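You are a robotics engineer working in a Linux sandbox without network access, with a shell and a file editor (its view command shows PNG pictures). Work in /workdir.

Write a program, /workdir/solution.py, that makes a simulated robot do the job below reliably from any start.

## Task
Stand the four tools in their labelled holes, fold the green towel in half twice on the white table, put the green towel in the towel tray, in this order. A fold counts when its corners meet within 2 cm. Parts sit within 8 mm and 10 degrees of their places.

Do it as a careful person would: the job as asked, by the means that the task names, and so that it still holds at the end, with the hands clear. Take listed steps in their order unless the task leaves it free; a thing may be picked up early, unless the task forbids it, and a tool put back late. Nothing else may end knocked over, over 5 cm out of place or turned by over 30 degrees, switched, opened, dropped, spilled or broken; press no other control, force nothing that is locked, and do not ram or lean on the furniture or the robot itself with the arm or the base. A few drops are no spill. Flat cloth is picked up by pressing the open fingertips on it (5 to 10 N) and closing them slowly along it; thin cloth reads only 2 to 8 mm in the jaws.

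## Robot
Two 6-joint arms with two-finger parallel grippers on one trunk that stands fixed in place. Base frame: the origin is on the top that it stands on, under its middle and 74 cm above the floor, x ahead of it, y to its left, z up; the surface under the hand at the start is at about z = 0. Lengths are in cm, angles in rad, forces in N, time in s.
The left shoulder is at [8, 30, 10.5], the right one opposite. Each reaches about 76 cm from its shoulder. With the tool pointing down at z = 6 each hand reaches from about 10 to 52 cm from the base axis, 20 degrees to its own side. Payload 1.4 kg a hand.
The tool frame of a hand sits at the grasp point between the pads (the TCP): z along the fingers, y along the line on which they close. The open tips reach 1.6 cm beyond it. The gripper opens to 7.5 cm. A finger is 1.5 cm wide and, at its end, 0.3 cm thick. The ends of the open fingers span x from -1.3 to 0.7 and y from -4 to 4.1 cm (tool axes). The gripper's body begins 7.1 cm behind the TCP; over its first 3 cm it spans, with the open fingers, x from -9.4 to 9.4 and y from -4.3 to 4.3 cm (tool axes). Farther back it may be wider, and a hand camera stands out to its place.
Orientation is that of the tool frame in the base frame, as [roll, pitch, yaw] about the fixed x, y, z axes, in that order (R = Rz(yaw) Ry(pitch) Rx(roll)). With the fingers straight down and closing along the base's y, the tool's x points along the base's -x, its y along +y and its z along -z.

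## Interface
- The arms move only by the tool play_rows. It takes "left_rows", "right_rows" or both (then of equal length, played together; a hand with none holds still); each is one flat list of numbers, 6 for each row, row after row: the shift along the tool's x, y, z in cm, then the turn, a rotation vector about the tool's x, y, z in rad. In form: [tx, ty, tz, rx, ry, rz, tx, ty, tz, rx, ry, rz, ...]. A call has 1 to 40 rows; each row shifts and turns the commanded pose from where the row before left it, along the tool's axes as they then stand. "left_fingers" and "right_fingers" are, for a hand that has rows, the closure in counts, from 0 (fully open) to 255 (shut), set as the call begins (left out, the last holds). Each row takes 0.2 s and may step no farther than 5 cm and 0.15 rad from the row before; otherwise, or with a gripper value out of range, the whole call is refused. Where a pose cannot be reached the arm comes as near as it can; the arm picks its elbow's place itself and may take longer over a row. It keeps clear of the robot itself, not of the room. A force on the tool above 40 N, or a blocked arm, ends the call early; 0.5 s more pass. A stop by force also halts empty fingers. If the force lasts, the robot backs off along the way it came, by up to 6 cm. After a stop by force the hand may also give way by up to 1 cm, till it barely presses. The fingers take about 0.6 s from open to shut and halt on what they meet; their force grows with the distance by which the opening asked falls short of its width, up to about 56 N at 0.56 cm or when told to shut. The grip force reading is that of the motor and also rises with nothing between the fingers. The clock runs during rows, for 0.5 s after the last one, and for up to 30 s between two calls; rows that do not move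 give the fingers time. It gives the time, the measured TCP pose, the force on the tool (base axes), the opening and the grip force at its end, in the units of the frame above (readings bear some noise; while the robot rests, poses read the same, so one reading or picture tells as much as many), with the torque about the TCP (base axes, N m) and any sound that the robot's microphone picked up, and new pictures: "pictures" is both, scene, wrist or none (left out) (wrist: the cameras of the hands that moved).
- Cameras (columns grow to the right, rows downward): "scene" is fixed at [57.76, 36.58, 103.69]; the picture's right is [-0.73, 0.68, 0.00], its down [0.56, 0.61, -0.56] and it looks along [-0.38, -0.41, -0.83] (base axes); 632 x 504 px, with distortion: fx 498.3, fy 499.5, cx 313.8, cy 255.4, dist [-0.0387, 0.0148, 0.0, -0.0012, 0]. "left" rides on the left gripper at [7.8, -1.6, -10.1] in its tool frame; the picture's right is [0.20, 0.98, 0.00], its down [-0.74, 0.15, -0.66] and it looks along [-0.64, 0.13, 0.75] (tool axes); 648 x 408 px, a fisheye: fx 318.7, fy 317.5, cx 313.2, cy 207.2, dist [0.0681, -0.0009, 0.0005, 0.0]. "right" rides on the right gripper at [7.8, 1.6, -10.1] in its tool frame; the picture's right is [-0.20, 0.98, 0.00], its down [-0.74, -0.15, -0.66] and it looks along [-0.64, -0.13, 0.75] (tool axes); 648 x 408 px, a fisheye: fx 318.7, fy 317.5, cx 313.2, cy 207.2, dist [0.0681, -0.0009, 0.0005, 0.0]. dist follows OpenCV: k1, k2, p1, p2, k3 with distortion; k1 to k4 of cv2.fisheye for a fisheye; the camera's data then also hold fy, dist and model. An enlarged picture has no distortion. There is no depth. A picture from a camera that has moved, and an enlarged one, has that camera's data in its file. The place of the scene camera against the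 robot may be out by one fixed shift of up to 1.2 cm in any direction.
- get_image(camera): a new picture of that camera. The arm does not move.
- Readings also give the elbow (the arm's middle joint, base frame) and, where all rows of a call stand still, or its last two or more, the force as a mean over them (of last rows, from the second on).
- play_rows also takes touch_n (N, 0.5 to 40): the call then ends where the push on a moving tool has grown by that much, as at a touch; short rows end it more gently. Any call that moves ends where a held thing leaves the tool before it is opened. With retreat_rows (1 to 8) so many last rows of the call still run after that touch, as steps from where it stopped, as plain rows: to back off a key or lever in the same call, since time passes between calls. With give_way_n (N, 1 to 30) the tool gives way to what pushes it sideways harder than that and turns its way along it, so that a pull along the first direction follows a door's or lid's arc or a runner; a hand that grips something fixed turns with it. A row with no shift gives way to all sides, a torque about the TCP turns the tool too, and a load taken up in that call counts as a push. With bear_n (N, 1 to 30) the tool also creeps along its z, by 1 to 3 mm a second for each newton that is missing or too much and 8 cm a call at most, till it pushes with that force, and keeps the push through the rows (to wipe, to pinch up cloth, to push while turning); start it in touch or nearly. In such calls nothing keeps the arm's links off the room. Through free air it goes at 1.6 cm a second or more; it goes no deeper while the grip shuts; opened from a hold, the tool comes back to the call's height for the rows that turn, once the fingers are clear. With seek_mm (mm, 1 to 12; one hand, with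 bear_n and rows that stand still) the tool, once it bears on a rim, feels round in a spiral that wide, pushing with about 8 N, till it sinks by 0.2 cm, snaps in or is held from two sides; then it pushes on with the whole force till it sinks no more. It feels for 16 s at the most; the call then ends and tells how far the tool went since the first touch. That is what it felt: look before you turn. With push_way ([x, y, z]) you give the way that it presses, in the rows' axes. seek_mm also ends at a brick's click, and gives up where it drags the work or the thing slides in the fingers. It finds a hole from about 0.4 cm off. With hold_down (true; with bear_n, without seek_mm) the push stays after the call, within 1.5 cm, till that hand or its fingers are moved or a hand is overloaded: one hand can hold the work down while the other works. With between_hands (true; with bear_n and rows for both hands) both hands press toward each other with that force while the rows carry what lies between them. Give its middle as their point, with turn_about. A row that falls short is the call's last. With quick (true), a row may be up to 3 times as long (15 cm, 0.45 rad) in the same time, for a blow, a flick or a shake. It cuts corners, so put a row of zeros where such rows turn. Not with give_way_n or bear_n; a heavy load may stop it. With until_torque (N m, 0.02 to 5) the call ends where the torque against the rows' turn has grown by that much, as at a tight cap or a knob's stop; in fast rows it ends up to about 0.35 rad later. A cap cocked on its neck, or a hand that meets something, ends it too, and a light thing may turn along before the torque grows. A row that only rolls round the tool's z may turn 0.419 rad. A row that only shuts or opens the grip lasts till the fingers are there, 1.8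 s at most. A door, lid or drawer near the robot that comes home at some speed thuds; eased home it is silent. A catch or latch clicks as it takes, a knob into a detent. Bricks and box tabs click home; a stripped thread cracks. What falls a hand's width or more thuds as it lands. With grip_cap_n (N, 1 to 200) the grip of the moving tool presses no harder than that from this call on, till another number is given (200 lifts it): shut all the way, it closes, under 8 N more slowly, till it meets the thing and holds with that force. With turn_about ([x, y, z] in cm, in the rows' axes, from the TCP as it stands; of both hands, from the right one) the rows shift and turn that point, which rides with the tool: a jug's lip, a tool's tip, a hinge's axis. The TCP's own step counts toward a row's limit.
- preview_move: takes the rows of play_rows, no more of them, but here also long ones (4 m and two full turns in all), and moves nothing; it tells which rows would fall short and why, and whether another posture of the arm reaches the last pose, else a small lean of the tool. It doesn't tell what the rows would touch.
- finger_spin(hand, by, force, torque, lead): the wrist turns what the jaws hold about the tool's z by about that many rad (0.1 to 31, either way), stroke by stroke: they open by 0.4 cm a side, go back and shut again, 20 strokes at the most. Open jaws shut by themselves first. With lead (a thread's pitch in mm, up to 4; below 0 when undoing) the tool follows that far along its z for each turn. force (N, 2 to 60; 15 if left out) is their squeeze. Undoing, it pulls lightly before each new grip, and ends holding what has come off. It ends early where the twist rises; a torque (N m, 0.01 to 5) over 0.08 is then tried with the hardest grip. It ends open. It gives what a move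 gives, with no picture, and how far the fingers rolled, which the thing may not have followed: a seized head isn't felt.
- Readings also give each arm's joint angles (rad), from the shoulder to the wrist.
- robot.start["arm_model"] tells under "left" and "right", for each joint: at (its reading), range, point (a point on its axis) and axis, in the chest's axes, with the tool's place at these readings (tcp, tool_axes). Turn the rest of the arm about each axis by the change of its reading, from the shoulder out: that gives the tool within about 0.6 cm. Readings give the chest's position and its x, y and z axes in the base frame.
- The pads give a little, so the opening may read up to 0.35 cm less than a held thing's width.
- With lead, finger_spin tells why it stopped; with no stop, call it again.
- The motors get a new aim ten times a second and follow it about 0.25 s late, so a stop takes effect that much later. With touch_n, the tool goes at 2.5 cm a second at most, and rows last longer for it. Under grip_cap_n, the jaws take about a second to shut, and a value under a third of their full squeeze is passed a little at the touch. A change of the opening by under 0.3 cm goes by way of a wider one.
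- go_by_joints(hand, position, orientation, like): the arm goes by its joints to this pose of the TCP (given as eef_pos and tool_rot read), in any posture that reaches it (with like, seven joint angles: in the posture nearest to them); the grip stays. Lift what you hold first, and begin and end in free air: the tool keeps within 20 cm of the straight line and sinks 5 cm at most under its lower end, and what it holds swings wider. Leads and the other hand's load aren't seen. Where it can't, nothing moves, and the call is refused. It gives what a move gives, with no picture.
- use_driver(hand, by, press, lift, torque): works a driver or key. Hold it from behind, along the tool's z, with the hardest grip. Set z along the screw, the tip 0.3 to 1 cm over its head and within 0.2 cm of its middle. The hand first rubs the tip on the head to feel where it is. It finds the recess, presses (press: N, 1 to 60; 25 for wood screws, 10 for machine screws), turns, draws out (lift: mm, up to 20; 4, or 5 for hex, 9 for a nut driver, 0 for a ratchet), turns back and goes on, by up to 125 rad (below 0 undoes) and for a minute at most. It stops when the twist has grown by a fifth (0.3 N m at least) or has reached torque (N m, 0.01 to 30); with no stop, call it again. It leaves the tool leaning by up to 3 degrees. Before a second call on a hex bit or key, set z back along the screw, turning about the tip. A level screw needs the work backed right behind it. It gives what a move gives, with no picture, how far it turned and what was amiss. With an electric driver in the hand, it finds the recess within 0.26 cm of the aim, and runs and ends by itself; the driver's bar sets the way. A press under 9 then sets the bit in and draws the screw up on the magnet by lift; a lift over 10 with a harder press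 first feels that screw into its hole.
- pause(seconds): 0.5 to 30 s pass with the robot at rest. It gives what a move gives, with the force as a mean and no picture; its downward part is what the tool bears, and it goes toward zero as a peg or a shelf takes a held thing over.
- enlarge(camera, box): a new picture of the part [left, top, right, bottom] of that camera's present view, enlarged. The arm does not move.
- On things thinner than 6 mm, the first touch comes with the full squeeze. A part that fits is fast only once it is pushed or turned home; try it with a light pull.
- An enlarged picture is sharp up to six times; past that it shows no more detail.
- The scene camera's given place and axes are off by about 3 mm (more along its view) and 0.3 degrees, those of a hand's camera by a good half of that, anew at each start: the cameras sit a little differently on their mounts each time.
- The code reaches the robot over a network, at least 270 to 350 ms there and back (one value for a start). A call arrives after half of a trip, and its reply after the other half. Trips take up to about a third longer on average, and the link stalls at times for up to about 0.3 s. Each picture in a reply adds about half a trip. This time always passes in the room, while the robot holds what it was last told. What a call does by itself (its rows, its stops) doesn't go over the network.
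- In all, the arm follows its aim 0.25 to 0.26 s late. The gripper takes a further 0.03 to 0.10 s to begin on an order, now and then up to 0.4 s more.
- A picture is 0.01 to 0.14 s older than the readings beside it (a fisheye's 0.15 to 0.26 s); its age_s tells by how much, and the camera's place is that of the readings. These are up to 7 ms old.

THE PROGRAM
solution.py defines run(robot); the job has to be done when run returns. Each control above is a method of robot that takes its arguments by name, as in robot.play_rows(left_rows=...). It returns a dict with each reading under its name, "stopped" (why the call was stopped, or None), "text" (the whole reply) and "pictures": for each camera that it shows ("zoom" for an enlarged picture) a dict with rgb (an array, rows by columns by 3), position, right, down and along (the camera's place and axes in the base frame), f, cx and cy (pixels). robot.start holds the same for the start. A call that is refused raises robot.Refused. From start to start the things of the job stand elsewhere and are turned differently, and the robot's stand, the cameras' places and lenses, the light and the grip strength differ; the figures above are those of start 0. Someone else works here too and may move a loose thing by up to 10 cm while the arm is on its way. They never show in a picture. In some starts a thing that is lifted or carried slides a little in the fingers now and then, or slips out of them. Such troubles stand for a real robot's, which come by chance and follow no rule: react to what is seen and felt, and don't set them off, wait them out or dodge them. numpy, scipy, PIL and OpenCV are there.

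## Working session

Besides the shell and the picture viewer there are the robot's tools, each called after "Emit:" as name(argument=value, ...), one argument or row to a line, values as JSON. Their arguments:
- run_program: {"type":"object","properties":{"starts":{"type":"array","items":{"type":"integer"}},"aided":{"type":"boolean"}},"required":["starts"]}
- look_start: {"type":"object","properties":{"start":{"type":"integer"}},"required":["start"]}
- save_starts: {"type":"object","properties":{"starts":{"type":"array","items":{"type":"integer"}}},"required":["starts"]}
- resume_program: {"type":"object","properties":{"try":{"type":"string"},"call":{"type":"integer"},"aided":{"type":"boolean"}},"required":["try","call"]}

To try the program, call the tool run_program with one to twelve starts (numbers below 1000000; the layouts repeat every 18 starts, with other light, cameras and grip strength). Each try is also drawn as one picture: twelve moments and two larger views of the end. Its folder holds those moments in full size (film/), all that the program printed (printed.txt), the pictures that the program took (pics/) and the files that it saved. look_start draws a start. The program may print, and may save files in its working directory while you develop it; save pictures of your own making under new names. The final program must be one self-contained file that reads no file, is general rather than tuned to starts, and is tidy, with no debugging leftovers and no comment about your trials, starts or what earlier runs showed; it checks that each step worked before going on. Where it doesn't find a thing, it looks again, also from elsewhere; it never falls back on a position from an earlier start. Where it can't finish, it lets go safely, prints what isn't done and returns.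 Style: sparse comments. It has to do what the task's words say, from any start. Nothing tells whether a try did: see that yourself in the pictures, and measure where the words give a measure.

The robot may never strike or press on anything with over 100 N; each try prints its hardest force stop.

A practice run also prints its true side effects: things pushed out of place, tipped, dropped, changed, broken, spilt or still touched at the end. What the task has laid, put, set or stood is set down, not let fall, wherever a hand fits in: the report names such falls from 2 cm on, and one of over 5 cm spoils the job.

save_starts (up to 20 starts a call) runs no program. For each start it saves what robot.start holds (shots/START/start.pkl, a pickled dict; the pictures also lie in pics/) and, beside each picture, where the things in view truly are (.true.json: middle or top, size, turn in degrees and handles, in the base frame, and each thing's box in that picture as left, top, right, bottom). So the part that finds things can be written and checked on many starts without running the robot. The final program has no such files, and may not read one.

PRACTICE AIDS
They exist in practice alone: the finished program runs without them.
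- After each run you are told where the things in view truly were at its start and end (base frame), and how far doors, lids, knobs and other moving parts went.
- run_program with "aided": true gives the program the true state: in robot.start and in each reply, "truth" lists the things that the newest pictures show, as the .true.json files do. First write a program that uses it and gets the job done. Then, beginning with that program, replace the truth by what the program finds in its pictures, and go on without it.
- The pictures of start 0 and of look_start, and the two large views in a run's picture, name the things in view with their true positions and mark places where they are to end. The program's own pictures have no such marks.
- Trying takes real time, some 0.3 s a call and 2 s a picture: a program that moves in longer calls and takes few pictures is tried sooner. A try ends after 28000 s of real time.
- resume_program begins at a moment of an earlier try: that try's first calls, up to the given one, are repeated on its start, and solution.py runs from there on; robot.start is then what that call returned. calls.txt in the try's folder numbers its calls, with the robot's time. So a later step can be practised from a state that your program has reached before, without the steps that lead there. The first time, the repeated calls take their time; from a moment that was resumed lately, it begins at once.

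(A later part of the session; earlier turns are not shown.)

Emit:
run_program(
  starts=[84,85,86,87,88,89,90,91,92,93,99,100],
  aided=true,
)

```text
start 84: the program ran to its end; ended at 880 s after 382 calls; force stops 0; side effects: none; picture: runs/069_start84/film.png
truly, at the start (base frame, cm): plate cleaner bottle middle [34.2, -33.8, 5.8], turned 108.0 degrees; bed glue tube middle [27.8, -39.8, 4.6], turned 67.0 degrees; nozzle needle tube middle [25.1, -47.4, 3.7], turned 95.0 degrees; nozzle brush middle [38.8, -44.0, 1.0], turned -125.0 degrees; green towel middle [26.6, -9.2, 1.6], its own corners [[21.3, -13.7, 0.1], [30.3, -19.5, 1.0], [28.5, 3.7, 0.1], [23.9, 1.1, 0.1]], 24% lying open; white table top [15.5, -14.0, 0.0], turned -90.0 degrees; tray top [29.1, 18.9, 0.4], turned 104.0 degrees; red motor plug middle [35.3, 43.8, 0.6], turned -180.0 degrees; towel tray middle [29.1, 18.9, 1.3], turned 104.0 degrees; blue motor plug middle [40.0, 48.8, 0.6], turned -180.0 degrees; green motor plug middle [25.9, 44.8, 0.6], turned -180.0 degrees; yellow motor plug middle [30.6, 49.8, 0.6], turned -180.0 degrees
truly, at the end (base frame, cm): plate cleaner bottle middle [15.6, -53.2, 6.2], turned 49.0 degrees; bed glue tube middle [15.4, -48.3, 5.0], turned 27.0 degrees; nozzle needle tube middle [15.4, -43.8, 4.1], turned 75.0 degrees; nozzle brush middle [15.6, -39.4, 6.9], turned -20.0 degrees; green towel middle [30.4, 18.4, 0.8], its own corners [[41.8, 15.0, 0.8], [41.2, 14.8, 1.3], [41.2, 14.9, 0.5], [41.5, 15.0, 0.7]], 26% lying open; white table top [15.5, -14.0, 0.0], turned -90.0 degrees; tray top [29.2, 18.8, 0.4], turned 104.0 degrees; towel tray middle [29.2, 18.8, 1.3], turned 104.0 degrees; green motor plug middle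 [25.9, 44.8, 0.6], turned -180.0 degrees; red motor plug middle [35.3, 43.8, 0.6], turned -180.0 degrees; yellow motor plug middle [30.6, 49.8, 0.6], turned -180.0 degrees; blue motor plug middle [40.0, 48.8, 0.6], turned -180.0 degrees; wiring chart middle [-3.4, 66.0, 13.3], turned 90.0 degrees
max 0.6 0.8

start 85: the program ran to its end; ended at 1046 s after 455 calls; force stops 0; side effects: none; picture: runs/069_start85/film.png
truly, at the start (base frame, cm): plate cleaner bottle middle [29.2, -26.0, 5.8], turned 83.0 degrees; bed glue tube middle [26.4, -33.5, 4.6], turned 101.0 degrees; nozzle needle tube middle [34.9, -39.1, 3.7], turned 97.0 degrees; nozzle brush middle [30.4, -54.0, 1.0], turned -112.0 degrees; green towel middle [26.6, -9.2, 1.6], its own corners [[21.3, -13.7, 0.1], [30.3, -19.5, 1.0], [28.5, 3.7, 0.1], [23.9, 1.1, 0.1]], 24% lying open; white table top [15.5, -14.0, 0.0], turned -90.0 degrees; tray top [27.1, 22.9, 0.4], turned 88.0 degrees; towel tray middle [27.1, 22.9, 1.3], turned 88.0 degrees; red motor plug middle [35.3, 43.8, 0.6], turned -180.0 degrees; blue motor plug middle [40.0, 48.8, 0.6], turned -180.0 degrees; green motor plug middle [25.9, 44.8, 0.6], turned -180.0 degrees; yellow motor plug middle [30.6, 49.8, 0.6], turned -180.0 degrees
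truly, at the end (base frame, cm): plate cleaner bottle middle [15.5, -53.2, 6.2], turned 2.0 degrees; bed glue tube middle [15.4, -48.4, 5.0], turned 52.0 degrees; nozzle needle tube middle [15.5, -43.8, 4.1], turned 37.0 degrees; nozzle brush middle [15.5, -39.4, 6.9], turned -20.0 degrees; green towel middle [33.6, -18.7, 0.3], its own corners [[45.3, -37.9, 0.2], [34.1, -38.7, 0.5], [32.6, 0.3, 0.4], [44.1, 1.6, 0.2]], 67% lying open; white table top [15.5, -14.0, 0.0], turned -90.0 degrees; tray top [27.1, 22.9, 0.4], turned 88.0 degrees; towel tray middle [27.1, 22.9, 1.3], turned 88.0 degrees; wiring chart middle [-3.4, 66.0, 13.3], turned 90.0 degrees
max 41.5 41.5

start 86: the program ran to its end; ended at 852 s after 373 calls; force stops 0; side effects: none; picture: runs/069_start86/film.png
truly, at the start (base frame, cm): plate cleaner bottle middle [37.1, -25.9, 5.8], turned 52.0 degrees; bed glue tube middle [30.2, -39.2, 4.6], turned 114.0 degrees; nozzle needle tube middle [27.2, -45.1, 3.7], turned 86.0 degrees; nozzle brush middle [29.5, -51.6, 1.0], turned -87.0 degrees; green towel middle [26.6, -9.2, 1.6], its own corners [[21.3, -13.7, 0.1], [30.3, -19.5, 1.0], [28.5, 3.7, 0.1], [23.9, 1.1, 0.1]], 24% lying open; white table top [15.5, -14.0, 0.0], turned -90.0 degrees; tray top [32.7, 19.7, 0.4], turned 108.0 degrees; towel tray middle [32.7, 19.7, 1.3], turned 108.0 degrees; red motor plug middle [35.3, 43.8, 0.6], turned -180.0 degrees; blue motor plug middle [40.0, 48.8, 0.6], turned -180.0 degrees; green motor plug middle [25.9, 44.8, 0.6], turned -180.0 degrees; yellow motor plug middle [30.6, 49.8, 0.6], turned -180.0 degrees
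truly, at the end (base frame, cm): plate cleaner bottle middle [15.5, -53.2, 6.2], turned -28.0 degrees; bed glue tube middle [15.4, -48.5, 5.0], turned 75.0 degrees; nozzle needle tube middle [15.5, -43.9, 4.1], turned 56.0 degrees; nozzle brush middle [15.6, -39.3, 6.9], turned -19.0 degrees; green towel middle [33.8, 19.0, 0.8], its own corners [[44.8, 15.5, 0.5], [44.8, 15.9, 0.6], [44.6, 15.1, 0.6], [44.7, 14.9, 1.1]], 26% lying open; white table top [15.5, -14.0, 0.0], turned -90.0 degrees; tray top [32.7, 19.7, 0.4], turned 108.0 degrees; towel tray middle [32.7, 19.7, 1.3], turned 108.0 degrees; green motor plug middle [25.9, 44.8, 0.6], turned -180.0 degrees; red motor plug middle [35.3, 43.8, 0.6], turned -180.0 degrees; wiring chart middle [-3.4, 66.0, 13.3], turned 90.0 degrees
max 1.0 1.1

start 87: the program ran to its end; ended at 1064 s after 451 calls; force stops 0; side effects: none; picture: runs/069_start87/film.png
truly, at the start (base frame, cm): plate cleaner bottle middle [30.1, -37.8, 5.8], turned 99.0 degrees; bed glue tube middle [24.4, -31.7, 4.6], turned 51.0 degrees; nozzle needle tube middle [38.0, -35.3, 3.7], turned 113.0 degrees; nozzle brush middle [28.0, -54.8, 1.0], turned -81.0 degrees; green towel middle [26.6, -9.2, 1.6], its own corners [[21.3, -13.7, 0.1], [30.3, -19.5, 1.0], [28.5, 3.7, 0.1], [23.9, 1.1, 0.1]], 24% lying open; white table top [15.5, -14.0, 0.0], turned -90.0 degrees; tray top [26.6, 19.6, 0.4], turned 85.0 degrees; red motor plug middle [35.3, 43.8, 0.6], turned -180.0 degrees; towel tray middle [26.6, 19.6, 1.3], turned 85.0 degrees; blue motor plug middle [40.0, 48.8, 0.6], turned -180.0 degrees; green motor plug middle [25.9, 44.8, 0.6], turned -180.0 degrees; yellow motor plug middle [30.6, 49.8,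 0.6], turned -180.0 degrees
truly, at the end (base frame, cm): plate cleaner bottle middle [15.6, -53.4, 6.2], turned 49.0 degrees; bed glue tube middle [15.6, -48.3, 5.0], turned -29.0 degrees; nozzle needle tube middle [15.5, -43.8, 4.1], turned 52.0 degrees; nozzle brush middle [15.5, -39.2, 6.9], turned -20.0 degrees; green towel middle [28.8, 20.3, 0.8], its own corners [[37.3, 13.0, 1.1], [37.0, 12.3, 1.5], [36.7, 11.9, 0.7], [37.0, 12.2, 0.7]], 26% lying open; white table top [15.5, -14.0, 0.0], turned -90.0 degrees; tray top [26.7, 19.5, 0.4], turned 85.0 degrees; towel tray middle [26.7, 19.5, 1.3], turned 85.0 degrees; wiring chart middle [-3.4, 66.0, 13.3], turned 90.0 degrees
max 1.3 1.3

start 88: the program ran to its end; ended at 889 s after 388 calls; force stops 0; side effects: none; picture: runs/069_start88/film.png
truly, at the start (base frame, cm): plate cleaner bottle middle [28.7, -34.9, 5.8], turned 79.0 degrees; bed glue tube middle [26.1, -42.3, 4.6], turned 74.0 degrees; nozzle needle tube middle [37.1, -47.4, 3.7], turned 96.0 degrees; nozzle brush middle [41.9, -40.6, 1.0], turned -101.0 degrees; green towel middle [26.6, -9.2, 1.6], its own corners [[21.3, -13.7, 0.1], [30.3, -19.5, 1.0], [28.5, 3.7, 0.1], [23.9, 1.1, 0.1]], 24% lying open; white table top [15.5, -14.0, 0.0], turned -90.0 degrees; tray top [33.5, 18.3, 0.4], turned 79.0 degrees; towel tray middle [33.5, 18.3, 1.3], turned 79.0 degrees; red motor plug middle [35.3, 43.8, 0.6], turned -180.0 degrees; blue motor plug middle [40.0, 48.8, 0.6], turned -180.0 degrees; green motor plug middle [25.9, 44.8, 0.6], turned -180.0 degrees; yellow motor plug middle [30.6, 49.8, 0.6], turned -180.0 degrees
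truly, at the end (base frame, cm): plate cleaner bottle middle [15.6, -53.4, 6.2], turned 19.0 degrees; bed glue tube middle [15.4, -48.4, 5.0], turned 42.0 degrees; nozzle needle tube middle [15.6, -43.9, 4.1], turned 56.0 degrees; nozzle brush middle [15.5, -39.3, 6.9], turned -18.0 degrees; green towel middle [34.2, 16.9, 0.8], its own corners [[43.0, 9.3, 0.5], [43.1, 9.3, 0.6], [43.1, 9.9, 1.3], [42.5, 8.8, 1.6]], 26% lying open; white table top [15.5, -14.0, 0.0], turned -90.0 degrees; tray top [33.5, 18.3, 0.4], turned 79.0 degrees; green motor plug middle [25.9, 44.8, 0.6], turned -180.0 degrees; towel tray middle [33.5, 18.3, 1.3], turned 79.0 degrees; red motor plug middle [35.3, 43.8, 0.6], turned -180.0 degrees; yellow motor plug middle [30.6, 49.8, 0.6], turned -180.0 degrees; blue motor plug middle [40.0, 48.8, 0.6], turned -180.0 degrees; wiring chart middle [-3.4, 66.0, 13.3], turned 90.0 degrees
max 1.3 1.3

start 89: the program ran to its end; ended at 894 s after 392 calls; force stops 0; side effects: none; picture: runs/069_start89/film.png
truly, at the start (base frame, cm): plate cleaner bottle middle [31.2, -25.8, 5.8], turned 72.0 degrees; bed glue tube middle [25.0, -35.5, 4.6], turned 62.0 degrees; nozzle needle tube middle [30.0, -38.6, 3.7], turned 63.0 degrees; nozzle brush middle [27.7, -53.5, 1.0], turned -52.0 degrees; green towel middle [26.6, -9.2, 1.6], its own corners [[21.3, -13.7, 0.1], [30.3, -19.5, 1.0], [28.5, 3.7, 0.1], [23.9, 1.1, 0.1]], 24% lying open; white table top [15.5, -14.0, 0.0], turned -90.0 degrees; tray top [27.1, 19.1, 0.4], turned 98.0 degrees; red motor plug middle [35.3, 43.8, 0.6], turned -180.0 degrees; towel tray middle [27.1, 19.1, 1.3], turned 98.0 degrees; blue motor plug middle [40.0, 48.8, 0.6], turned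 -180.0 degrees; green motor plug middle [25.9, 44.8, 0.6], turned -180.0 degrees; yellow motor plug middle [30.6, 49.8, 0.6], turned -180.0 degrees
truly, at the end (base frame, cm): plate cleaner bottle middle [15.6, -53.2, 6.2], turned -8.0 degrees; bed glue tube middle [15.6, -48.3, 5.0], turned 11.0 degrees; nozzle needle tube middle [15.5, -43.9, 4.1], turned 11.0 degrees; nozzle brush middle [15.5, -39.2, 6.9], turned -14.0 degrees; green towel middle [30.1, 18.7, 0.8], its own corners [[40.2, 12.6, 0.7], [39.7, 12.2, 1.0], [40.1, 13.6, 0.5], [40.1, 13.5, 0.7]], 27% lying open; white table top [15.5, -14.0, 0.0], turned -90.0 degrees; tray top [27.4, 18.8, 0.4], turned 98.0 degrees; towel tray middle [27.4, 18.8, 1.3], turned 98.0 degrees; green motor plug middle [25.9, 44.8, 0.6], turned -180.0 degrees; wiring chart middle [-3.4, 66.0, 13.3], turned 90.0 degrees
max 1.5 1.5

start 90: the program ran to its end; ended at 1174 s after 489 calls; force stops 0; side effects: none; picture: runs/069_start90/film.png
truly, at the start (base frame, cm): plate cleaner bottle middle [26.2, -31.0, 5.8], turned 92.0 degrees; bed glue tube middle [40.9, -28.5, 4.6], turned 108.0 degrees; nozzle needle tube middle [36.2, -41.9, 3.7], turned 69.0 degrees; nozzle brush middle [39.9, -46.7, 1.0], turned -95.0 degrees; green towel middle [26.6, -9.2, 1.6], its own corners [[21.3, -13.7, 0.1], [30.3, -19.5, 1.0], [28.5, 3.7, 0.1], [23.9, 1.1, 0.1]], 24% lying open; white table top [15.5, -14.0, 0.0], turned -90.0 degrees; tray top [28.4, 19.9, 0.4], turned 96.0 degrees; towel tray middle [28.4, 19.9, 1.3], turned 96.0 degrees; red motor plug middle [35.3, 43.8, 0.6], turned -180.0 degrees; blue motor plug middle [40.0, 48.8, 0.6], turned -180.0 degrees; green motor plug middle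 [25.9, 44.8, 0.6], turned -180.0 degrees; yellow motor plug middle [30.6, 49.8, 0.6], turned -180.0 degrees
truly, at the end (base frame, cm): plate cleaner bottle middle [15.7, -53.3, 6.2], turned 22.0 degrees; bed glue tube middle [15.6, -48.3, 5.0], turned 38.0 degrees; nozzle needle tube middle [15.5, -43.9, 4.1], turned 18.0 degrees; nozzle brush middle [15.5, -39.4, 6.9], turned -19.0 degrees; green towel middle [39.2, -18.8, 0.3], its own corners [[46.8, 0.7, 0.3], [46.3, 0.2, 0.5], [45.8, -38.4, 0.4], [45.9, -38.4, 0.2]], 50% lying open; white table top [15.5, -14.0, 0.0], turned -90.0 degrees; tray top [28.4, 19.9, 0.4], turned 96.0 degrees; towel tray middle [28.4, 19.9, 1.3], turned 96.0 degrees; green motor plug middle [25.9, 44.8, 0.6], turned -180.0 degrees; red motor plug middle [35.3, 43.8, 0.6], turned -180.0 degrees; yellow motor plug middle [30.6, 49.8, 0.6], turned -180.0 degrees; blue motor plug middle [40.0, 48.8, 0.6], turned -180.0 degrees; wiring chart middle [-3.4, 66.0, 13.3], turned 90.0 degrees
max 39.1 39.1

start 91: the program ran to its end; ended at 941 s after 416 calls; force stops 0; side effects: none; picture: runs/069_start91/film.png
truly, at the start (base frame, cm): plate cleaner bottle middle [26.2, -37.7, 5.8], turned 55.0 degrees; bed glue tube middle [36.1, -43.5, 4.6], turned 63.0 degrees; nozzle needle tube middle [34.8, -34.1, 3.7], turned 107.0 degrees; nozzle brush middle [30.2, -56.7, 1.0], turned -65.0 degrees; green towel middle [26.6, -9.2, 1.6], its own corners [[21.3, -13.7, 0.1], [30.3, -19.5, 1.0], [28.5, 3.7, 0.1], [23.9, 1.1, 0.1]], 24% lying open; white table top [15.5, -14.0, 0.0], turned -90.0 degrees; tray top [28.8, 22.7, 0.4], turned 92.0 degrees; towel tray middle [28.8, 22.7, 1.3], turned 92.0 degrees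; red motor plug middle [35.3, 43.8, 0.6], turned -180.0 degrees; blue motor plug middle [40.0, 48.8, 0.6], turned -180.0 degrees; green motor plug middle [25.9, 44.8, 0.6], turned -180.0 degrees; yellow motor plug middle [30.6, 49.8, 0.6], turned -180.0 degrees
truly, at the end (base frame, cm): plate cleaner bottle middle [15.6, -53.2, 6.2], turned 7.0 degrees; bed glue tube middle [15.5, -48.4, 5.0], turned 24.0 degrees; nozzle needle tube middle [15.5, -43.9, 4.1], turned 47.0 degrees; nozzle brush middle [15.6, -39.4, 6.9], turned -21.0 degrees; green towel middle [31.3, 21.4, 0.8], its own corners [[40.4, 14.3, 0.5], [40.8, 14.7, 0.6], [40.1, 14.0, 1.2], [40.1, 14.0, 1.6]], 26% lying open; white table top [15.5, -14.0, 0.0], turned -90.0 degrees; tray top [29.2, 22.1, 0.4], turned 92.0 degrees; towel tray middle [29.2, 22.1, 1.3], turned 92.0 degrees; green motor plug middle [25.9, 44.8, 0.6], turned -180.0 degrees; red motor plug middle [35.3, 43.8, 0.6], turned -180.0 degrees; yellow motor plug middle [30.6, 49.8, 0.6], turned -180.0 degrees; blue motor plug middle [40.0, 48.8, 0.6], turned -180.0 degrees; wiring chart middle [-3.4, 66.0, 13.3], turned 90.0 degrees
max 1.0 1.4

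start 92: the program ran to its end; ended at 918 s after 374 calls; force stops 0; side effects: none; picture: runs/069_start92/film.png
truly, at the start (base frame, cm): plate cleaner bottle middle [38.5, -26.3, 5.8], turned 109.0 degrees; bed glue tube middle [33.1, -35.1, 4.6], turned 111.0 degrees; nozzle needle tube middle [38.6, -40.3, 3.7], turned 83.0 degrees; nozzle brush middle [32.1, -53.7, 1.0], turned -82.0 degrees; green towel middle [26.6, -9.2, 1.6], its own corners [[21.3, -13.7, 0.1], [30.3, -19.5, 1.0], [28.5, 3.7, 0.1], [23.9, 1.1, 0.1]], 24% lying open; white table top [15.5, -14.0, 0.0], turned -90.0 degrees; tray top [31.0, 21.3, 0.4], turned 87.0 degrees; towel tray middle [31.0, 21.3, 1.3], turned 87.0 degrees; red motor plug middle [35.3, 43.8, 0.6], turned -180.0 degrees; blue motor plug middle [40.0, 48.8, 0.6], turned -180.0 degrees; green motor plug middle [25.9, 44.8, 0.6], turned -180.0 degrees; yellow motor plug middle [30.6, 49.8, 0.6], turned -180.0 degrees
truly, at the end (base frame, cm): plate cleaner bottle middle [15.4, -53.2, 6.2], turned 43.0 degrees; bed glue tube middle [15.4, -48.4, 5.0], turned 61.0 degrees; nozzle needle tube middle [15.6, -43.9, 4.1], turned 33.0 degrees; nozzle brush middle [15.6, -39.4, 6.9], turned -18.0 degrees; green towel middle [32.4, 22.0, 1.2], its own corners [[35.9, 22.6, 0.5], [40.4, 14.6, 0.5], [40.2, 13.8, 0.5], [40.1, 13.2, 0.9]], 26% lying open; white table top [15.5, -14.0, 0.0], turned -90.0 degrees; tray top [31.0, 21.3, 0.4], turned 87.0 degrees; towel tray middle [31.0, 21.3, 1.3], turned 87.0 degrees; green motor plug middle [25.9, 44.8, 0.6], turned -180.0 degrees; red motor plug middle [35.3, 43.8, 0.6], turned -180.0 degrees; yellow motor plug middle [30.6, 49.8, 0.6], turned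 -180.0 degrees; wiring chart middle [-3.4, 66.0, 13.3], turned 90.0 degrees
max 10.3 10.3

start 93: the program ran to its end; ended at 859 s after 359 calls; force stops 0; side effects: none; picture: runs/069_start93/film.png
truly, at the start (base frame, cm): plate cleaner bottle middle [37.3, -34.4, 5.8], turned 69.0 degrees; bed glue tube middle [30.6, -31.3, 4.6], turned 106.0 degrees; nozzle needle tube middle [33.7, -40.3, 3.7], turned 119.0 degrees; nozzle brush middle [27.8, -55.7, 1.0], turned -99.0 degrees; green towel middle [26.6, -9.2, 1.6], its own corners [[21.3, -13.7, 0.1], [30.3, -19.5, 1.0], [28.5, 3.7, 0.1], [23.9, 1.1, 0.1]], 24% lying open; white table top [15.5, -14.0, 0.0], turned -90.0 degrees; tray top [28.2, 20.7, 0.4], turned 83.0 degrees; towel tray middle [28.2, 20.7, 1.3], turned 83.0 degrees; red motor plug middle [35.3, 43.8, 0.6], turned -180.0 degrees; blue motor plug middle [40.0, 48.8, 0.6], turned -180.0 degrees; green motor plug middle [25.9, 44.8, 0.6], turned -180.0 degrees; yellow motor plug middle [30.6, 49.8, 0.6], turned -180.0 degrees
truly, at the end (base frame, cm): plate cleaner bottle middle [15.5, -53.2, 6.2], turned 9.0 degrees; bed glue tube middle [15.4, -48.3, 5.0], turned 46.0 degrees; nozzle needle tube middle [15.6, -43.8, 4.1], turned 79.0 degrees; nozzle brush middle [15.5, -39.4, 6.9], turned -19.0 degrees; green towel middle [29.6, 19.8, 0.8], its own corners [[38.5, 12.2, 0.5], [38.5, 12.3, 0.6], [38.5, 13.2, 1.1], [38.4, 12.8, 1.4]], 26% lying open; white table top [15.5, -14.0, 0.0], turned -90.0 degrees; tray top [28.2, 20.7, 0.4], turned 83.0 degrees; towel tray middle [28.2, 20.7, 1.3], turned 83.0 degrees; green motor plug middle [25.9, 44.8, 0.6], turned -180.0 degrees; red motor plug middle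 [35.3, 43.8, 0.6], turned -180.0 degrees; yellow motor plug middle [30.6, 49.8, 0.6], turned -180.0 degrees; blue motor plug middle [40.0, 48.8, 0.6], turned -180.0 degrees; wiring chart middle [-3.4, 66.0, 13.3], turned 90.0 degrees
max 1.0 1.2

start 99: the program ran to its end; ended at 864 s after 367 calls; force stops 0; side effects: none; picture: runs/069_start99/film.png
truly, at the start (base frame, cm): plate cleaner bottle middle [34.2, -31.4, 5.8], turned 68.0 degrees; bed glue tube middle [41.4, -32.8, 4.6], turned 80.0 degrees; nozzle needle tube middle [33.7, -38.6, 3.7], turned 81.0 degrees; nozzle brush middle [38.2, -50.8, 1.0], turned -93.0 degrees; green towel middle [26.6, -9.2, 1.6], its own corners [[21.3, -13.7, 0.1], [30.3, -19.5, 1.0], [28.5, 3.7, 0.1], [23.9, 1.1, 0.1]], 24% lying open; white table top [15.5, -14.0, 0.0], turned -90.0 degrees; tray top [33.7, 18.7, 0.4], turned 80.0 degrees; towel tray middle [33.7, 18.7, 1.3], turned 80.0 degrees; red motor plug middle [35.3, 43.8, 0.6], turned -180.0 degrees; blue motor plug middle [40.0, 48.8, 0.6], turned -180.0 degrees; green motor plug middle [25.9, 44.8, 0.6], turned -180.0 degrees; yellow motor plug middle [30.6, 49.8, 0.6], turned -180.0 degrees
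truly, at the end (base frame, cm): plate cleaner bottle middle [15.5, -53.4, 6.2], turned 0.0 degrees; bed glue tube middle [15.4, -48.3, 5.0], turned 20.0 degrees; nozzle needle tube middle [15.4, -43.9, 4.1], turned 41.0 degrees; nozzle brush middle [15.2, -39.5, 6.9], turned -22.0 degrees; green towel middle [35.6, 18.7, 0.8], its own corners [[44.0, 10.5, 0.5], [43.7, 10.9, 0.7], [43.6, 10.6, 0.8], [43.5, 10.5, 1.3]], 26% lying open; white table top [15.5, -14.0, 0.0], turned -90.0 degrees; tray top [33.7, 18.7, 0.4], turned 80.0 degrees; green motor plug middle [25.9, 44.8, 0.6], turned -180.0 degrees; towel tray middle [33.7, 18.7, 1.3], turned 80.0 degrees; red motor plug middle [35.3, 43.8, 0.6], turned -180.0 degrees; yellow motor plug middle [30.6, 49.8, 0.6], turned -180.0 degrees; blue motor plug middle [40.0, 48.8, 0.6], turned -180.0 degrees; wiring chart middle [-3.4, 66.0, 13.3], turned 90.0 degrees
max 0.5 0.9

start 100: the program ran to its end; ended at 1088 s after 460 calls; force stops 0; side effects: none; picture: runs/069_start100/film.png
truly, at the start (base frame, cm): plate cleaner bottle middle [37.9, -27.9, 5.8], turned 121.0 degrees; bed glue tube middle [37.0, -39.8, 4.6], turned 82.0 degrees; nozzle needle tube middle [33.6, -35.2, 3.7], turned 78.0 degrees; nozzle brush middle [28.9, -53.0, 1.0], turned -109.0 degrees; green towel middle [26.6, -9.2, 1.6], its own corners [[21.3, -13.7, 0.1], [30.3, -19.5, 1.0], [28.5, 3.7, 0.1], [23.9, 1.1, 0.1]], 24% lying open; white table top [15.5, -14.0, 0.0], turned -90.0 degrees; tray top [31.5, 18.1, 0.4], turned 83.0 degrees; towel tray middle [31.5, 18.1, 1.3], turned 83.0 degrees; red motor plug middle [35.3, 43.8, 0.6], turned -180.0 degrees; blue motor plug middle [40.0, 48.8, 0.6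], turned -180.0 degrees; green motor plug middle [25.9, 44.8, 0.6], turned -180.0 degrees; yellow motor plug middle [30.6, 49.8, 0.6], turned -180.0 degrees
truly, at the end (base frame, cm): plate cleaner bottle middle [15.6, -53.3, 6.2], turned 51.0 degrees; bed glue tube middle [15.4, -48.4, 5.0], turned 32.0 degrees; nozzle needle tube middle [15.6, -43.9, 4.1], turned 29.0 degrees; nozzle brush middle [15.7, -39.3, 6.9], turned -20.0 degrees; green towel middle [32.7, 18.9, 0.8], its own corners [[40.9, 10.7, 0.7], [40.9, 11.0, 0.5], [40.5, 10.4, 1.6], [41.0, 10.7, 0.9]], 26% lying open; white table top [15.5, -14.0, 0.0], turned -90.0 degrees; tray top [31.5, 18.1, 0.4], turned 83.0 degrees; towel tray middle [31.5, 18.1, 1.3], turned 83.0 degrees; wiring chart middle [-3.4, 66.0, 13.3], turned 90.0 degrees
max 0.7 1.3
```

```bash
cd /workdir && mkdir -p dev/src_069 && cp src/*.py dev/src_069/ && python3 dev/sm.py 069 92 85 90 2>&1 | head -150
```

```text
85: <the brush is not in the fingers> @114 UNRAVEL g.25 c138:0.20 span143:45.1 g.21 @169 UNRAVEL g.21 c194:0.19 <the left hand does not hold the towel> @206 UNRAVEL g.34 c232:0.02 c243:0.01 c255:0.02 c266:0.01 <the towel's lowest corner was not caught> @276 UNRAVEL g.21 c315:0.00 c328:0.21 span336:43.4 @344 UNRAVEL g.18 c369:0.06 c381:0.21 span386:45.7 @394 UNRAVEL g.14 c422:0.20 span427:45.3 g.23 @455 FOLD_ONCE max 41.5 41.5 real time 1878 cpu 40
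90: @88 UNRAVEL g.2 c112:0.20 span118:44.9 @126 SMOOTH g.29,.0 <the right hand does not hold the towel> @152 SMOOTH g.36,.24 @181 SMOOTH g.67,.23 @211 UNRAVEL g.28 c237:0.00 c251:0.01 c263:0.18 span273:44.1 g.18 @309 SMOOTH g.31,.36 @338 UNRAVEL g.23 c361:0.18 span366:45.8 @374 SMOOTH g.29,.28 @404 FOLD_ONCE g.16,.19 @489 FOLD_TWICE max 39.1 39.1 real time 2005 cpu 48
92: @95 UNRAVEL g.15 c145:0.13 span150:45.1 g.16 @179 FOLD_ONCE g.19,.21 @238 FOLD_TWICE g.23,.21 @321 PUT_AWAY g.31,.39 @374 LIES_IN_TRAY max 10.3 10.3 real time 1493 cpu 38
```

```bash
cd /workdir && wc -l src/*.py && cat src/80_towel.py
```

```text
    55 src/00_head.py
    95 src/10_camera.py
    64 src/12_colour.py
   104 src/20_arm.py
    84 src/22_fit.py
   120 src/24_room.py
   163 src/30_rig.py
   146 src/40_things.py
   386 src/50_tools.py
    34 src/55_tray.py
   134 src/60_cloth.py
   283 src/70_hands.py
   145 src/75_clamps.py
   294 src/80_towel.py
    21 src/90_run.py
  2128 total
HOIST = vec(33, -26, 62)
SWERVES = vec(0, 0.3, -0.3, 0.6, -0.6)
HEM = 2.5
# What loose corners fall short by, having been bent by the fingers.
CURL = 0.4


class TowelJob:
    """Each step looks whether the towel lies as the step before should have left it, and declines if it does not."""

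    def __init__(self, rig):
        self.rig, self.left, self.right = rig, rig.left, rig.right
        self.hands = Hands(rig)
        self.clamps = Clamps(self.hands)
        self.steps = [self.unravel, self.smooth, self.fold_once, self.fold_twice, self.put_away, self.lies_in_tray]
        self.stage, self.tries = 0, [0] * len(self.steps)
        self.tray, self.known_corner = None, None

    def run(self, fixtures):
        self.hands.fixtures = fixtures
        self.tray = find_tray(self.rig.scene) or find_tray(self.rig.scene_view()) or self.search(find_tray, "tray")
        setbacks = 0
        for _ in range(45):
            try:
                self.advance(self.survey())
                setbacks = 0
            except Failed as problem:
                print("Trying again:", problem)
                self.clamps.let_go()
                self.hands.let_go()
                setbacks += 1
            if self.stage == len(self.steps) or setbacks == 12:
                return

    def undone(self):
        return ["the towel is not folded twice"] * (self.stage < 4) + ["the folded towel is not in the tray"] * (self.stage < 6)

    def advance(self, shape):
        show(shape)  #DEV
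        self.stage = max(self.stage, 2)
        while True:
            self.tries[self.stage] += 1
            dev_stage(self)  #DEV
            self.tries[self.stage + 1:] = [0] * len(self.tries[self.stage + 1:])
            if self.stage < 2 and shape.rim[:, 0].max() > FRONT - 1.5:
                shape = self.pull_back(shape)
            if (self.stage == 0 or self.tries[self.stage] <= 4) and self.steps[self.stage](shape):
                break
            self.stage -= 1
        self.stage += 1

    def survey(self):
        """Finds the towel and the tray, with the arms out of the way."""
        rig, spots = self.rig, WORK_AREA
        for attempt in range(3):
            for arm in rig.arms:
                rig.stand_aside(arm, spots, self.hands.around(arm), always=not attempt)
            view = rig.scene_view()
            self.look_for_tray(view)
            shape = find_towel(view)
            if shape is None:
                spots = Map(TABLE_LOW + [35 * attempt, 0], TABLE_HIGH - [35 * (attempt == 0), 0], 7.0).points()
                continue
            spots = shape.rim[::12]
            if attempt or not view.hides(spots).any():
                return self.close_up(spots)
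        return self.search(find_towel, "towel")

    def search(self, finder, name):
        """Looks with the hands' cameras for what the scene camera does not show."""
        for arm in self.rig.arms:
            found = next(filter(None, map(finder, self.rig.look_around(arm, self.hands.around(arm)))), None)
            self.rig.stand_aside(arm, WORK_AREA, self.hands.around(arm), always=True)
            if found:
                return found
        raise Failed(f"the {name} is not to be seen")

    def look_for_tray(self, view):
        self.tray = find_tray(view) or self.tray
        self.hands.obstacles = self.hands.fixtures + tray_walls(self.tray)

    def close_up(self, spots):
        shape = find_towel(self.rig.zoom(np.vstack([spots + 4 * quadrant for quadrant in QUADRANTS])))
        if shape is None:
            raise Failed("the towel is not to be seen")
        return shape

    def pull_back(self, shape):
        """Shoves the towel away from the table's edge."""
        frames = [Pose(x * AHEAD, np.eye(3)) for x in (shape.rim[:, 0].max(), FRONT - 7)]
        spots = Map([20, -45], [FRONT - 4, 10], 1.0).points()
        for spot in sorted(spots[shape.depth(spots) > 2], key=lambda spot: norm(spot - shape.middle)):
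            pinch = self.hands.feasible(self.right, spot, [0, -0.5], 7.4, None, frames)
            if pinch:
                self.hands.shove({self.right: pinch})
                return self.survey()
        return shape

    def at_corner(self, arm, corner):
        """With the finger plates facing outward if that can be, as they would catch more cloth otherwise."""
        yaws = bearing(-corner.inward) + np.r_[SWERVES, SWERVES + np.pi]
        return self.hands.feasible(arm, corner.inset(2.0 + self.hands.misses), yaws, 4.5, corner.inset(1.5))

    def unravel(self, shape):
        """Hung from anywhere, the towel's lowest point is a corner; hung from a corner, it is the opposite one."""
        hands, left, right = self.hands, self.left, self.right
        known = self.known_corner if hands.misses < 2 else None
        corners = sorted(shape.corners(3.0), key=lambda corner: corner.angle if known is None else norm(corner.pos - known))
        options = [(arm, corner) for arm in (right, left) for corner in corners if self.at_corner(arm, corner)]
        if not options:
            raise Failed("the towel is out of reach")
        arm, corner = options[(self.tries[0] - 1) // 2 % min(len(options), 3) if known is None else 0]
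        hands.pinch(shape, {arm: self.at_corner(arm, corner)})
        self.known_corner = None
        if arm is left:
            hands.carry({left: [tip_of(left) + 35 * UP]})
            hands.heap_up([left])
            hands.release([left])
            return True
        hands.carry({right: [tip_of(right) + 8 * UP, HOIST]}, {right: -1.3}, step=3.0, rest=3)
        tip, side = HOIST - (TOWEL_DIAGONAL - 3) * UP, 0.0
        for attempt in range(4):
            tip = hands.sight_tip(left, tip)
            side = np.copysign(0.5, -side) if attempt else np.clip((HOIST - tip) @ heading(0.32) / 7, -0.5, 0.5)
            if hands.catch(left, tip, side - 1.25, 0.6 + 0.7 * attempt):
                self.lay_taut(norm(tip_of(right) - tip))
                return True
            hands.check_hold()
        raise Failed("the towel's lowest corner was not caught")

    def lay_taut(self, length):
        """Lays the towel down by its diagonal. One hand then changes over to a trailing corner, to get hold of a long edge."""
        hands, left, right = self.hands, self.left, self.right
        start, end, span = vec(FRONT + 4, 4, 27), vec(16, 1, 0), min(length, TOWEL_DIAGONAL - 4)
        abreast, along = heading(-1.54), heading(-1.27)
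        hands.carry({right: [vec(FRONT, 15 - span, 44)]}, {right: bearing(along)}, step=3.0)
        hands.carry({left: [start], right: [start + span * abreast]}, dict.fromkeys(self.rig.arms, bearing(along)), rest=3)
        span = hands.tighten(TOWEL_DIAGONAL - 2)
        note("span", span, Cs())
        hands.lay({left: end, right: end + span * along}, [(1, 16), (0.75, 13), (0.2, 9), (0.06, 3.5), (0, 1.5)])
        shape = self.close_up(np.array([end + x * along + y * np.cross(UP, along) for x in (0, span) for y in (0, 20)]))
        show(shape)  #DEV
        held = {arm: Corner(at(tip_of(arm), 0) - 1.5 * side * along, side * along, 0) for arm, side in ((left, 1), (right, -1))}
        keepers = [left, right] if span > TOWEL_DIAGONAL - 9 else [left]
        edge = self.far_edge(shape, [Edge(shape, (held[arm], corner)) for arm in keepers for corner in shape.corners()])
        if edge and edge.right is held[right]:
            hands.release([left])
            self.pinch_and_smooth(shape, edge)
        else:
            self.known_corner = end
            hands.release(self.rig.arms)

    def along_edge(self, edge):
        """A pinch near each end of the edge that is not held yet, with the ridges along it; None for one out of reach."""
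        pinches, shift = {}, 0.4 * self.hands.misses
        for arm, corner, side in ((self.left, edge.left, 1), (self.right, edge.right, -1)):
            square = corner in edge.square
            point = corner.pos + 1.9 * side * edge.along + (HEM + shift) * edge.inward if square else corner.inset(2.9 + 2 * shift)
            yaws = bearing(side * edge.along) + side * np.linspace(0, 0.6, 13)
            if corner.angle:
                pinches[arm] = self.hands.feasible(arm, point, yaws, (3.4 if square else 4.5) + shift, corner.inset(1.5))
        return pinches

    def draw_in(self, taut=False):
        """Lets the towel hang before the table and draws it in over the edge, which unrolls its lower hem."""
        hands, left, right, along = self.hands, self.left, self.right, heading(-1.52)
        start, end = vec(FRONT + 5, -1, TOWEL_SHORT - 3), vec(24, -1, 0)
        span = min(norm(tip_of(right) - tip_of(left)) + 0.5, TOWEL_LONG)
        hands.hang({left: start, right: start + span * along}, {arm: bearing(along * -np.sign(hands.yaws[arm])) for arm in (left, right)})
        if taut:
            span = hands.tighten(TOWEL_LONG - 2)
        hands.lay({left: end, right: end + span * along}, [(1, 16), (0.77, 13), (0, 11.5)])

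    def lay_short(self):
        """Puts the held edge down on the towel, leaving the far edge bare."""
        self.hands.lay({arm: tip_of(arm) + 7.5 * AHEAD for arm in self.rig.arms}, [(0.53, 5), (0, 1.8)])
        self.hands.release(self.rig.arms)

    def pinch_and_smooth(self, shape, edge):
        self.hands.pinch(shape, self.along_edge(edge))
        self.draw_in(taut=True)
        self.lay_short()

    def smooth(self, shape):
        """Draws the towel over the table by its far edge, after which the other edge lies flat."""
        edge = shape.area > 0.43 * TOWEL_AREA and self.far_edge(shape, shape.edges())
        if edge:
            self.pinch_and_smooth(shape, edge)
        return bool(edge)

    def far_edge(self, shape, edges):
        """The long edge on the far side that is best to grip. Of two flaps, the upper one shows its edge throughout."""
        edges = [edge for edge in edges if abs(edge.length - TOWEL_LONG) < 4.5 and edge.inward[0] < -0.5 and edge.follows_cloth
                 and (edge.left in edge.square and edge.free[:6].all() or edge.right in edge.square and edge.free[-6:].all())
                 and (edge.clean or edge.free.all() or shape.seam(edge) > 0.02)]
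        note("flaps", [(e.left.pos[:2], e.right.pos[:2], len(e.square), e.free.all(), round(shape.seam(e), 4), round(unit(shape.view.pos - e.middle) @ e.inward, 2)) for e in edges])
        edges.sort(reverse=True, key=lambda edge: 2.0 * edge.clean + 1.0 * edge.free.all() + shape.seam(edge)
                   + 0.01 * unit(shape.view.pos - edge.middle) @ edge.inward)
        return next((edge for edge in edges if all(self.along_edge(edge).values())), None)

    def end_corners(self, shape, inside, way=AHEAD):
        return {arm: shape.end(inside, way, arm.side) for arm in self.rig.arms}

    def shove(self, start, goal, pads):
        """Shoves the towel from start to goal, each given as x, y and yaw, and finds it again.

        The pads tell each hand where to press: how far behind start, how far to its left, and at which yaw."""
        frames = [Pose(at(step, 0), turn(step[2] * UP)) for step in np.linspace(start, goal, int(abs(start[2]) / 0.13) + 2)]
        pinches = {arm: self.hands.feasible(arm, frames[0].to_world([-back, aside, 0]), start[2] + yaw + SWERVES, 7.4, None, frames)
                   for arm, (back, aside, yaw) in pads.items()}
        if not all(pinches.values()):
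            raise Failed("the towel is out of reach")
        self.hands.shove(pinches)
        return self.survey()

    def take_end(self, shape, way, y, pads):
        """Shoves the towel until its end that lies toward way stands out over the table's edge at y, and grips it there.

        A short shove would be lost in the soft joints, so each try starts from well behind the edge."""
        forward = False
        for _ in range(8):
            corners = self.end_corners(shape, shape.middle, way)
            left, right = corners[self.left].pos, corners[self.right].pos
            wide, yaw = norm(left - right) > TOWEL_SHORT, wrap(bearing(left - right) - np.pi / 2)
            start = at((left + right) / 2, yaw if wide else (yaw + bearing(way)) / 2)
            least, most = sorted((left[0] - FRONT, right[0] - FRONT))
            note("end", left, right, start, Cs())
            if forward and least > OVERHANG - 0.85 and most < OVERHANG + 0.75 and abs(start[1] - y) < 2.5:
                return self.clamps.grip(shape, corners)
            forward = most < 0.3
            shape = self.shove(start, vec(FRONT + (OVERHANG if forward else -2.5), y, 0), pads)
            way = AHEAD if wide else Oblong(shape).ahead
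        raise Failed("the towel did not come to lie at the table's edge")

    def lower_half(self, length, y):
        """Lays the lower half of the held cloth down, anew if it lies askew or tucked under, and gives its corners."""
        clamps, inside = self.clamps, vec(FRONT - 12, y, 0)
        for _ in range(3):
            clamps.draw_in(length, y)
            shape = self.close_up(inside + QUADRANTS * [11, clamps.span / 2 + 3, 0])
            show(shape)  #DEV
            corners = self.end_corners(shape, inside)
            places = np.array([corner.pos for corner in corners.values()])
            askew = np.mean(list(clamps.over(corners, 0, 0).values()), 0)[1] - clamps.middle()[1]
            note("lower", list(places), askew, shape.depth(places))
            if abs(askew) < 2.2 and abs(places[:, 0] + 3.5 - FRONT).max() < 4 and shape.depth(places).min() > -1:
                break
        return corners

    def fold_once(self, shape):
        edge = next((edge for edge in shape.edges() if edge.clean and edge.inward[0] < -0.6), None)
        if edge is None or shape.area < 0.575 * TOWEL_AREA:
            return False
        self.take_end(shape, -edge.inward, -18.5, {self.left: (9, 11, -0.8), self.right: (9, -11, 0)})
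        self.clamps.lay_on(self.lower_half(TOWEL_SHORT, -18.5))
        return True

    def fold_twice(self, shape):
        strip = Oblong(shape)
        note("strip?", strip.size, strip.fill, cdiff())
        width, length = sorted(strip.size[:2])
        if not (strip.fill > 0.92 and 38 < length < 41.5 and 13.9 < width < 16.2):
            return False
        if strip.size[1] == length:
            start = at(strip.pose.to_world([0, length / 2, 0]), bearing(strip.leftward))
            shape = self.shove(start, vec(FRONT - 1, -6, 0), {self.left: (9, 0, -1.57), self.right: (30, 0, -0.92)})
        self.take_end(shape, Oblong(shape).ahead, -6, {self.right: (14, 0, 0)})
        self.clamps.lay_on({arm: corner.moved([0, -CURL, 0]) for arm, corner in self.lower_half(TOWEL_LONG, -6).items()})
        return True

    def put_away(self, shape):
        """Takes the folded towel by its open end, so that the corners stay together, and lays it into the tray."""
        clamps, pack = self.clamps, Oblong(shape)
        note("pack?", pack.size, pack.fill, *spread4())
        if not (pack.fill > 0.93 and 18.3 < pack.size[0] < 21.3 and 13.9 < pack.size[1] < 16.5):
            return False
        self.take_end(shape, pack.ahead, -6, {self.right: (9, 0, 0)})
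        profile = [([-2, -1.5, 22], 0.75), ([-6, -1.5, 19], 0.55), ([-4.5, -1.3, 15], 0.4), ([0, -1, 9], 0.45), ([9.4, 0, 2.0], 0.5)]
        clamps.carry((clamps.middle() + [-7, 0, 22], 0.8, 0))
        self.look_for_tray(self.rig.scene_view())
        yaw = bearing(self.tray.rot[:, 0])
        note("tray", self.tray.pos, yaw, TRUTH.get("tray", {}).get("top"))
        dev_look(self.hands, [], "hanging")  #DEV
        clamps.carry(*[(self.tray.to_world(point), pitch, yaw) for point, pitch in profile])
        dev_look(self.hands, self.rig.arms, "in")  #DEV
        clamps.leave_flat(TRAY_FLOOR)
        return True

    def lies_in_tray(self, shape):
        pack, reach = Oblong(shape), abs(self.tray.to_local(shape.rim)).max(0)[:2]
        note("tray?", reach, pack.size, pack.fill, *spread4())
        return all(reach < TRAY_HALF + 1.5) and pack.fill > 0.85 and 17 < pack.size[0] < 22.5 and 13 < pack.size[1] < 19
```

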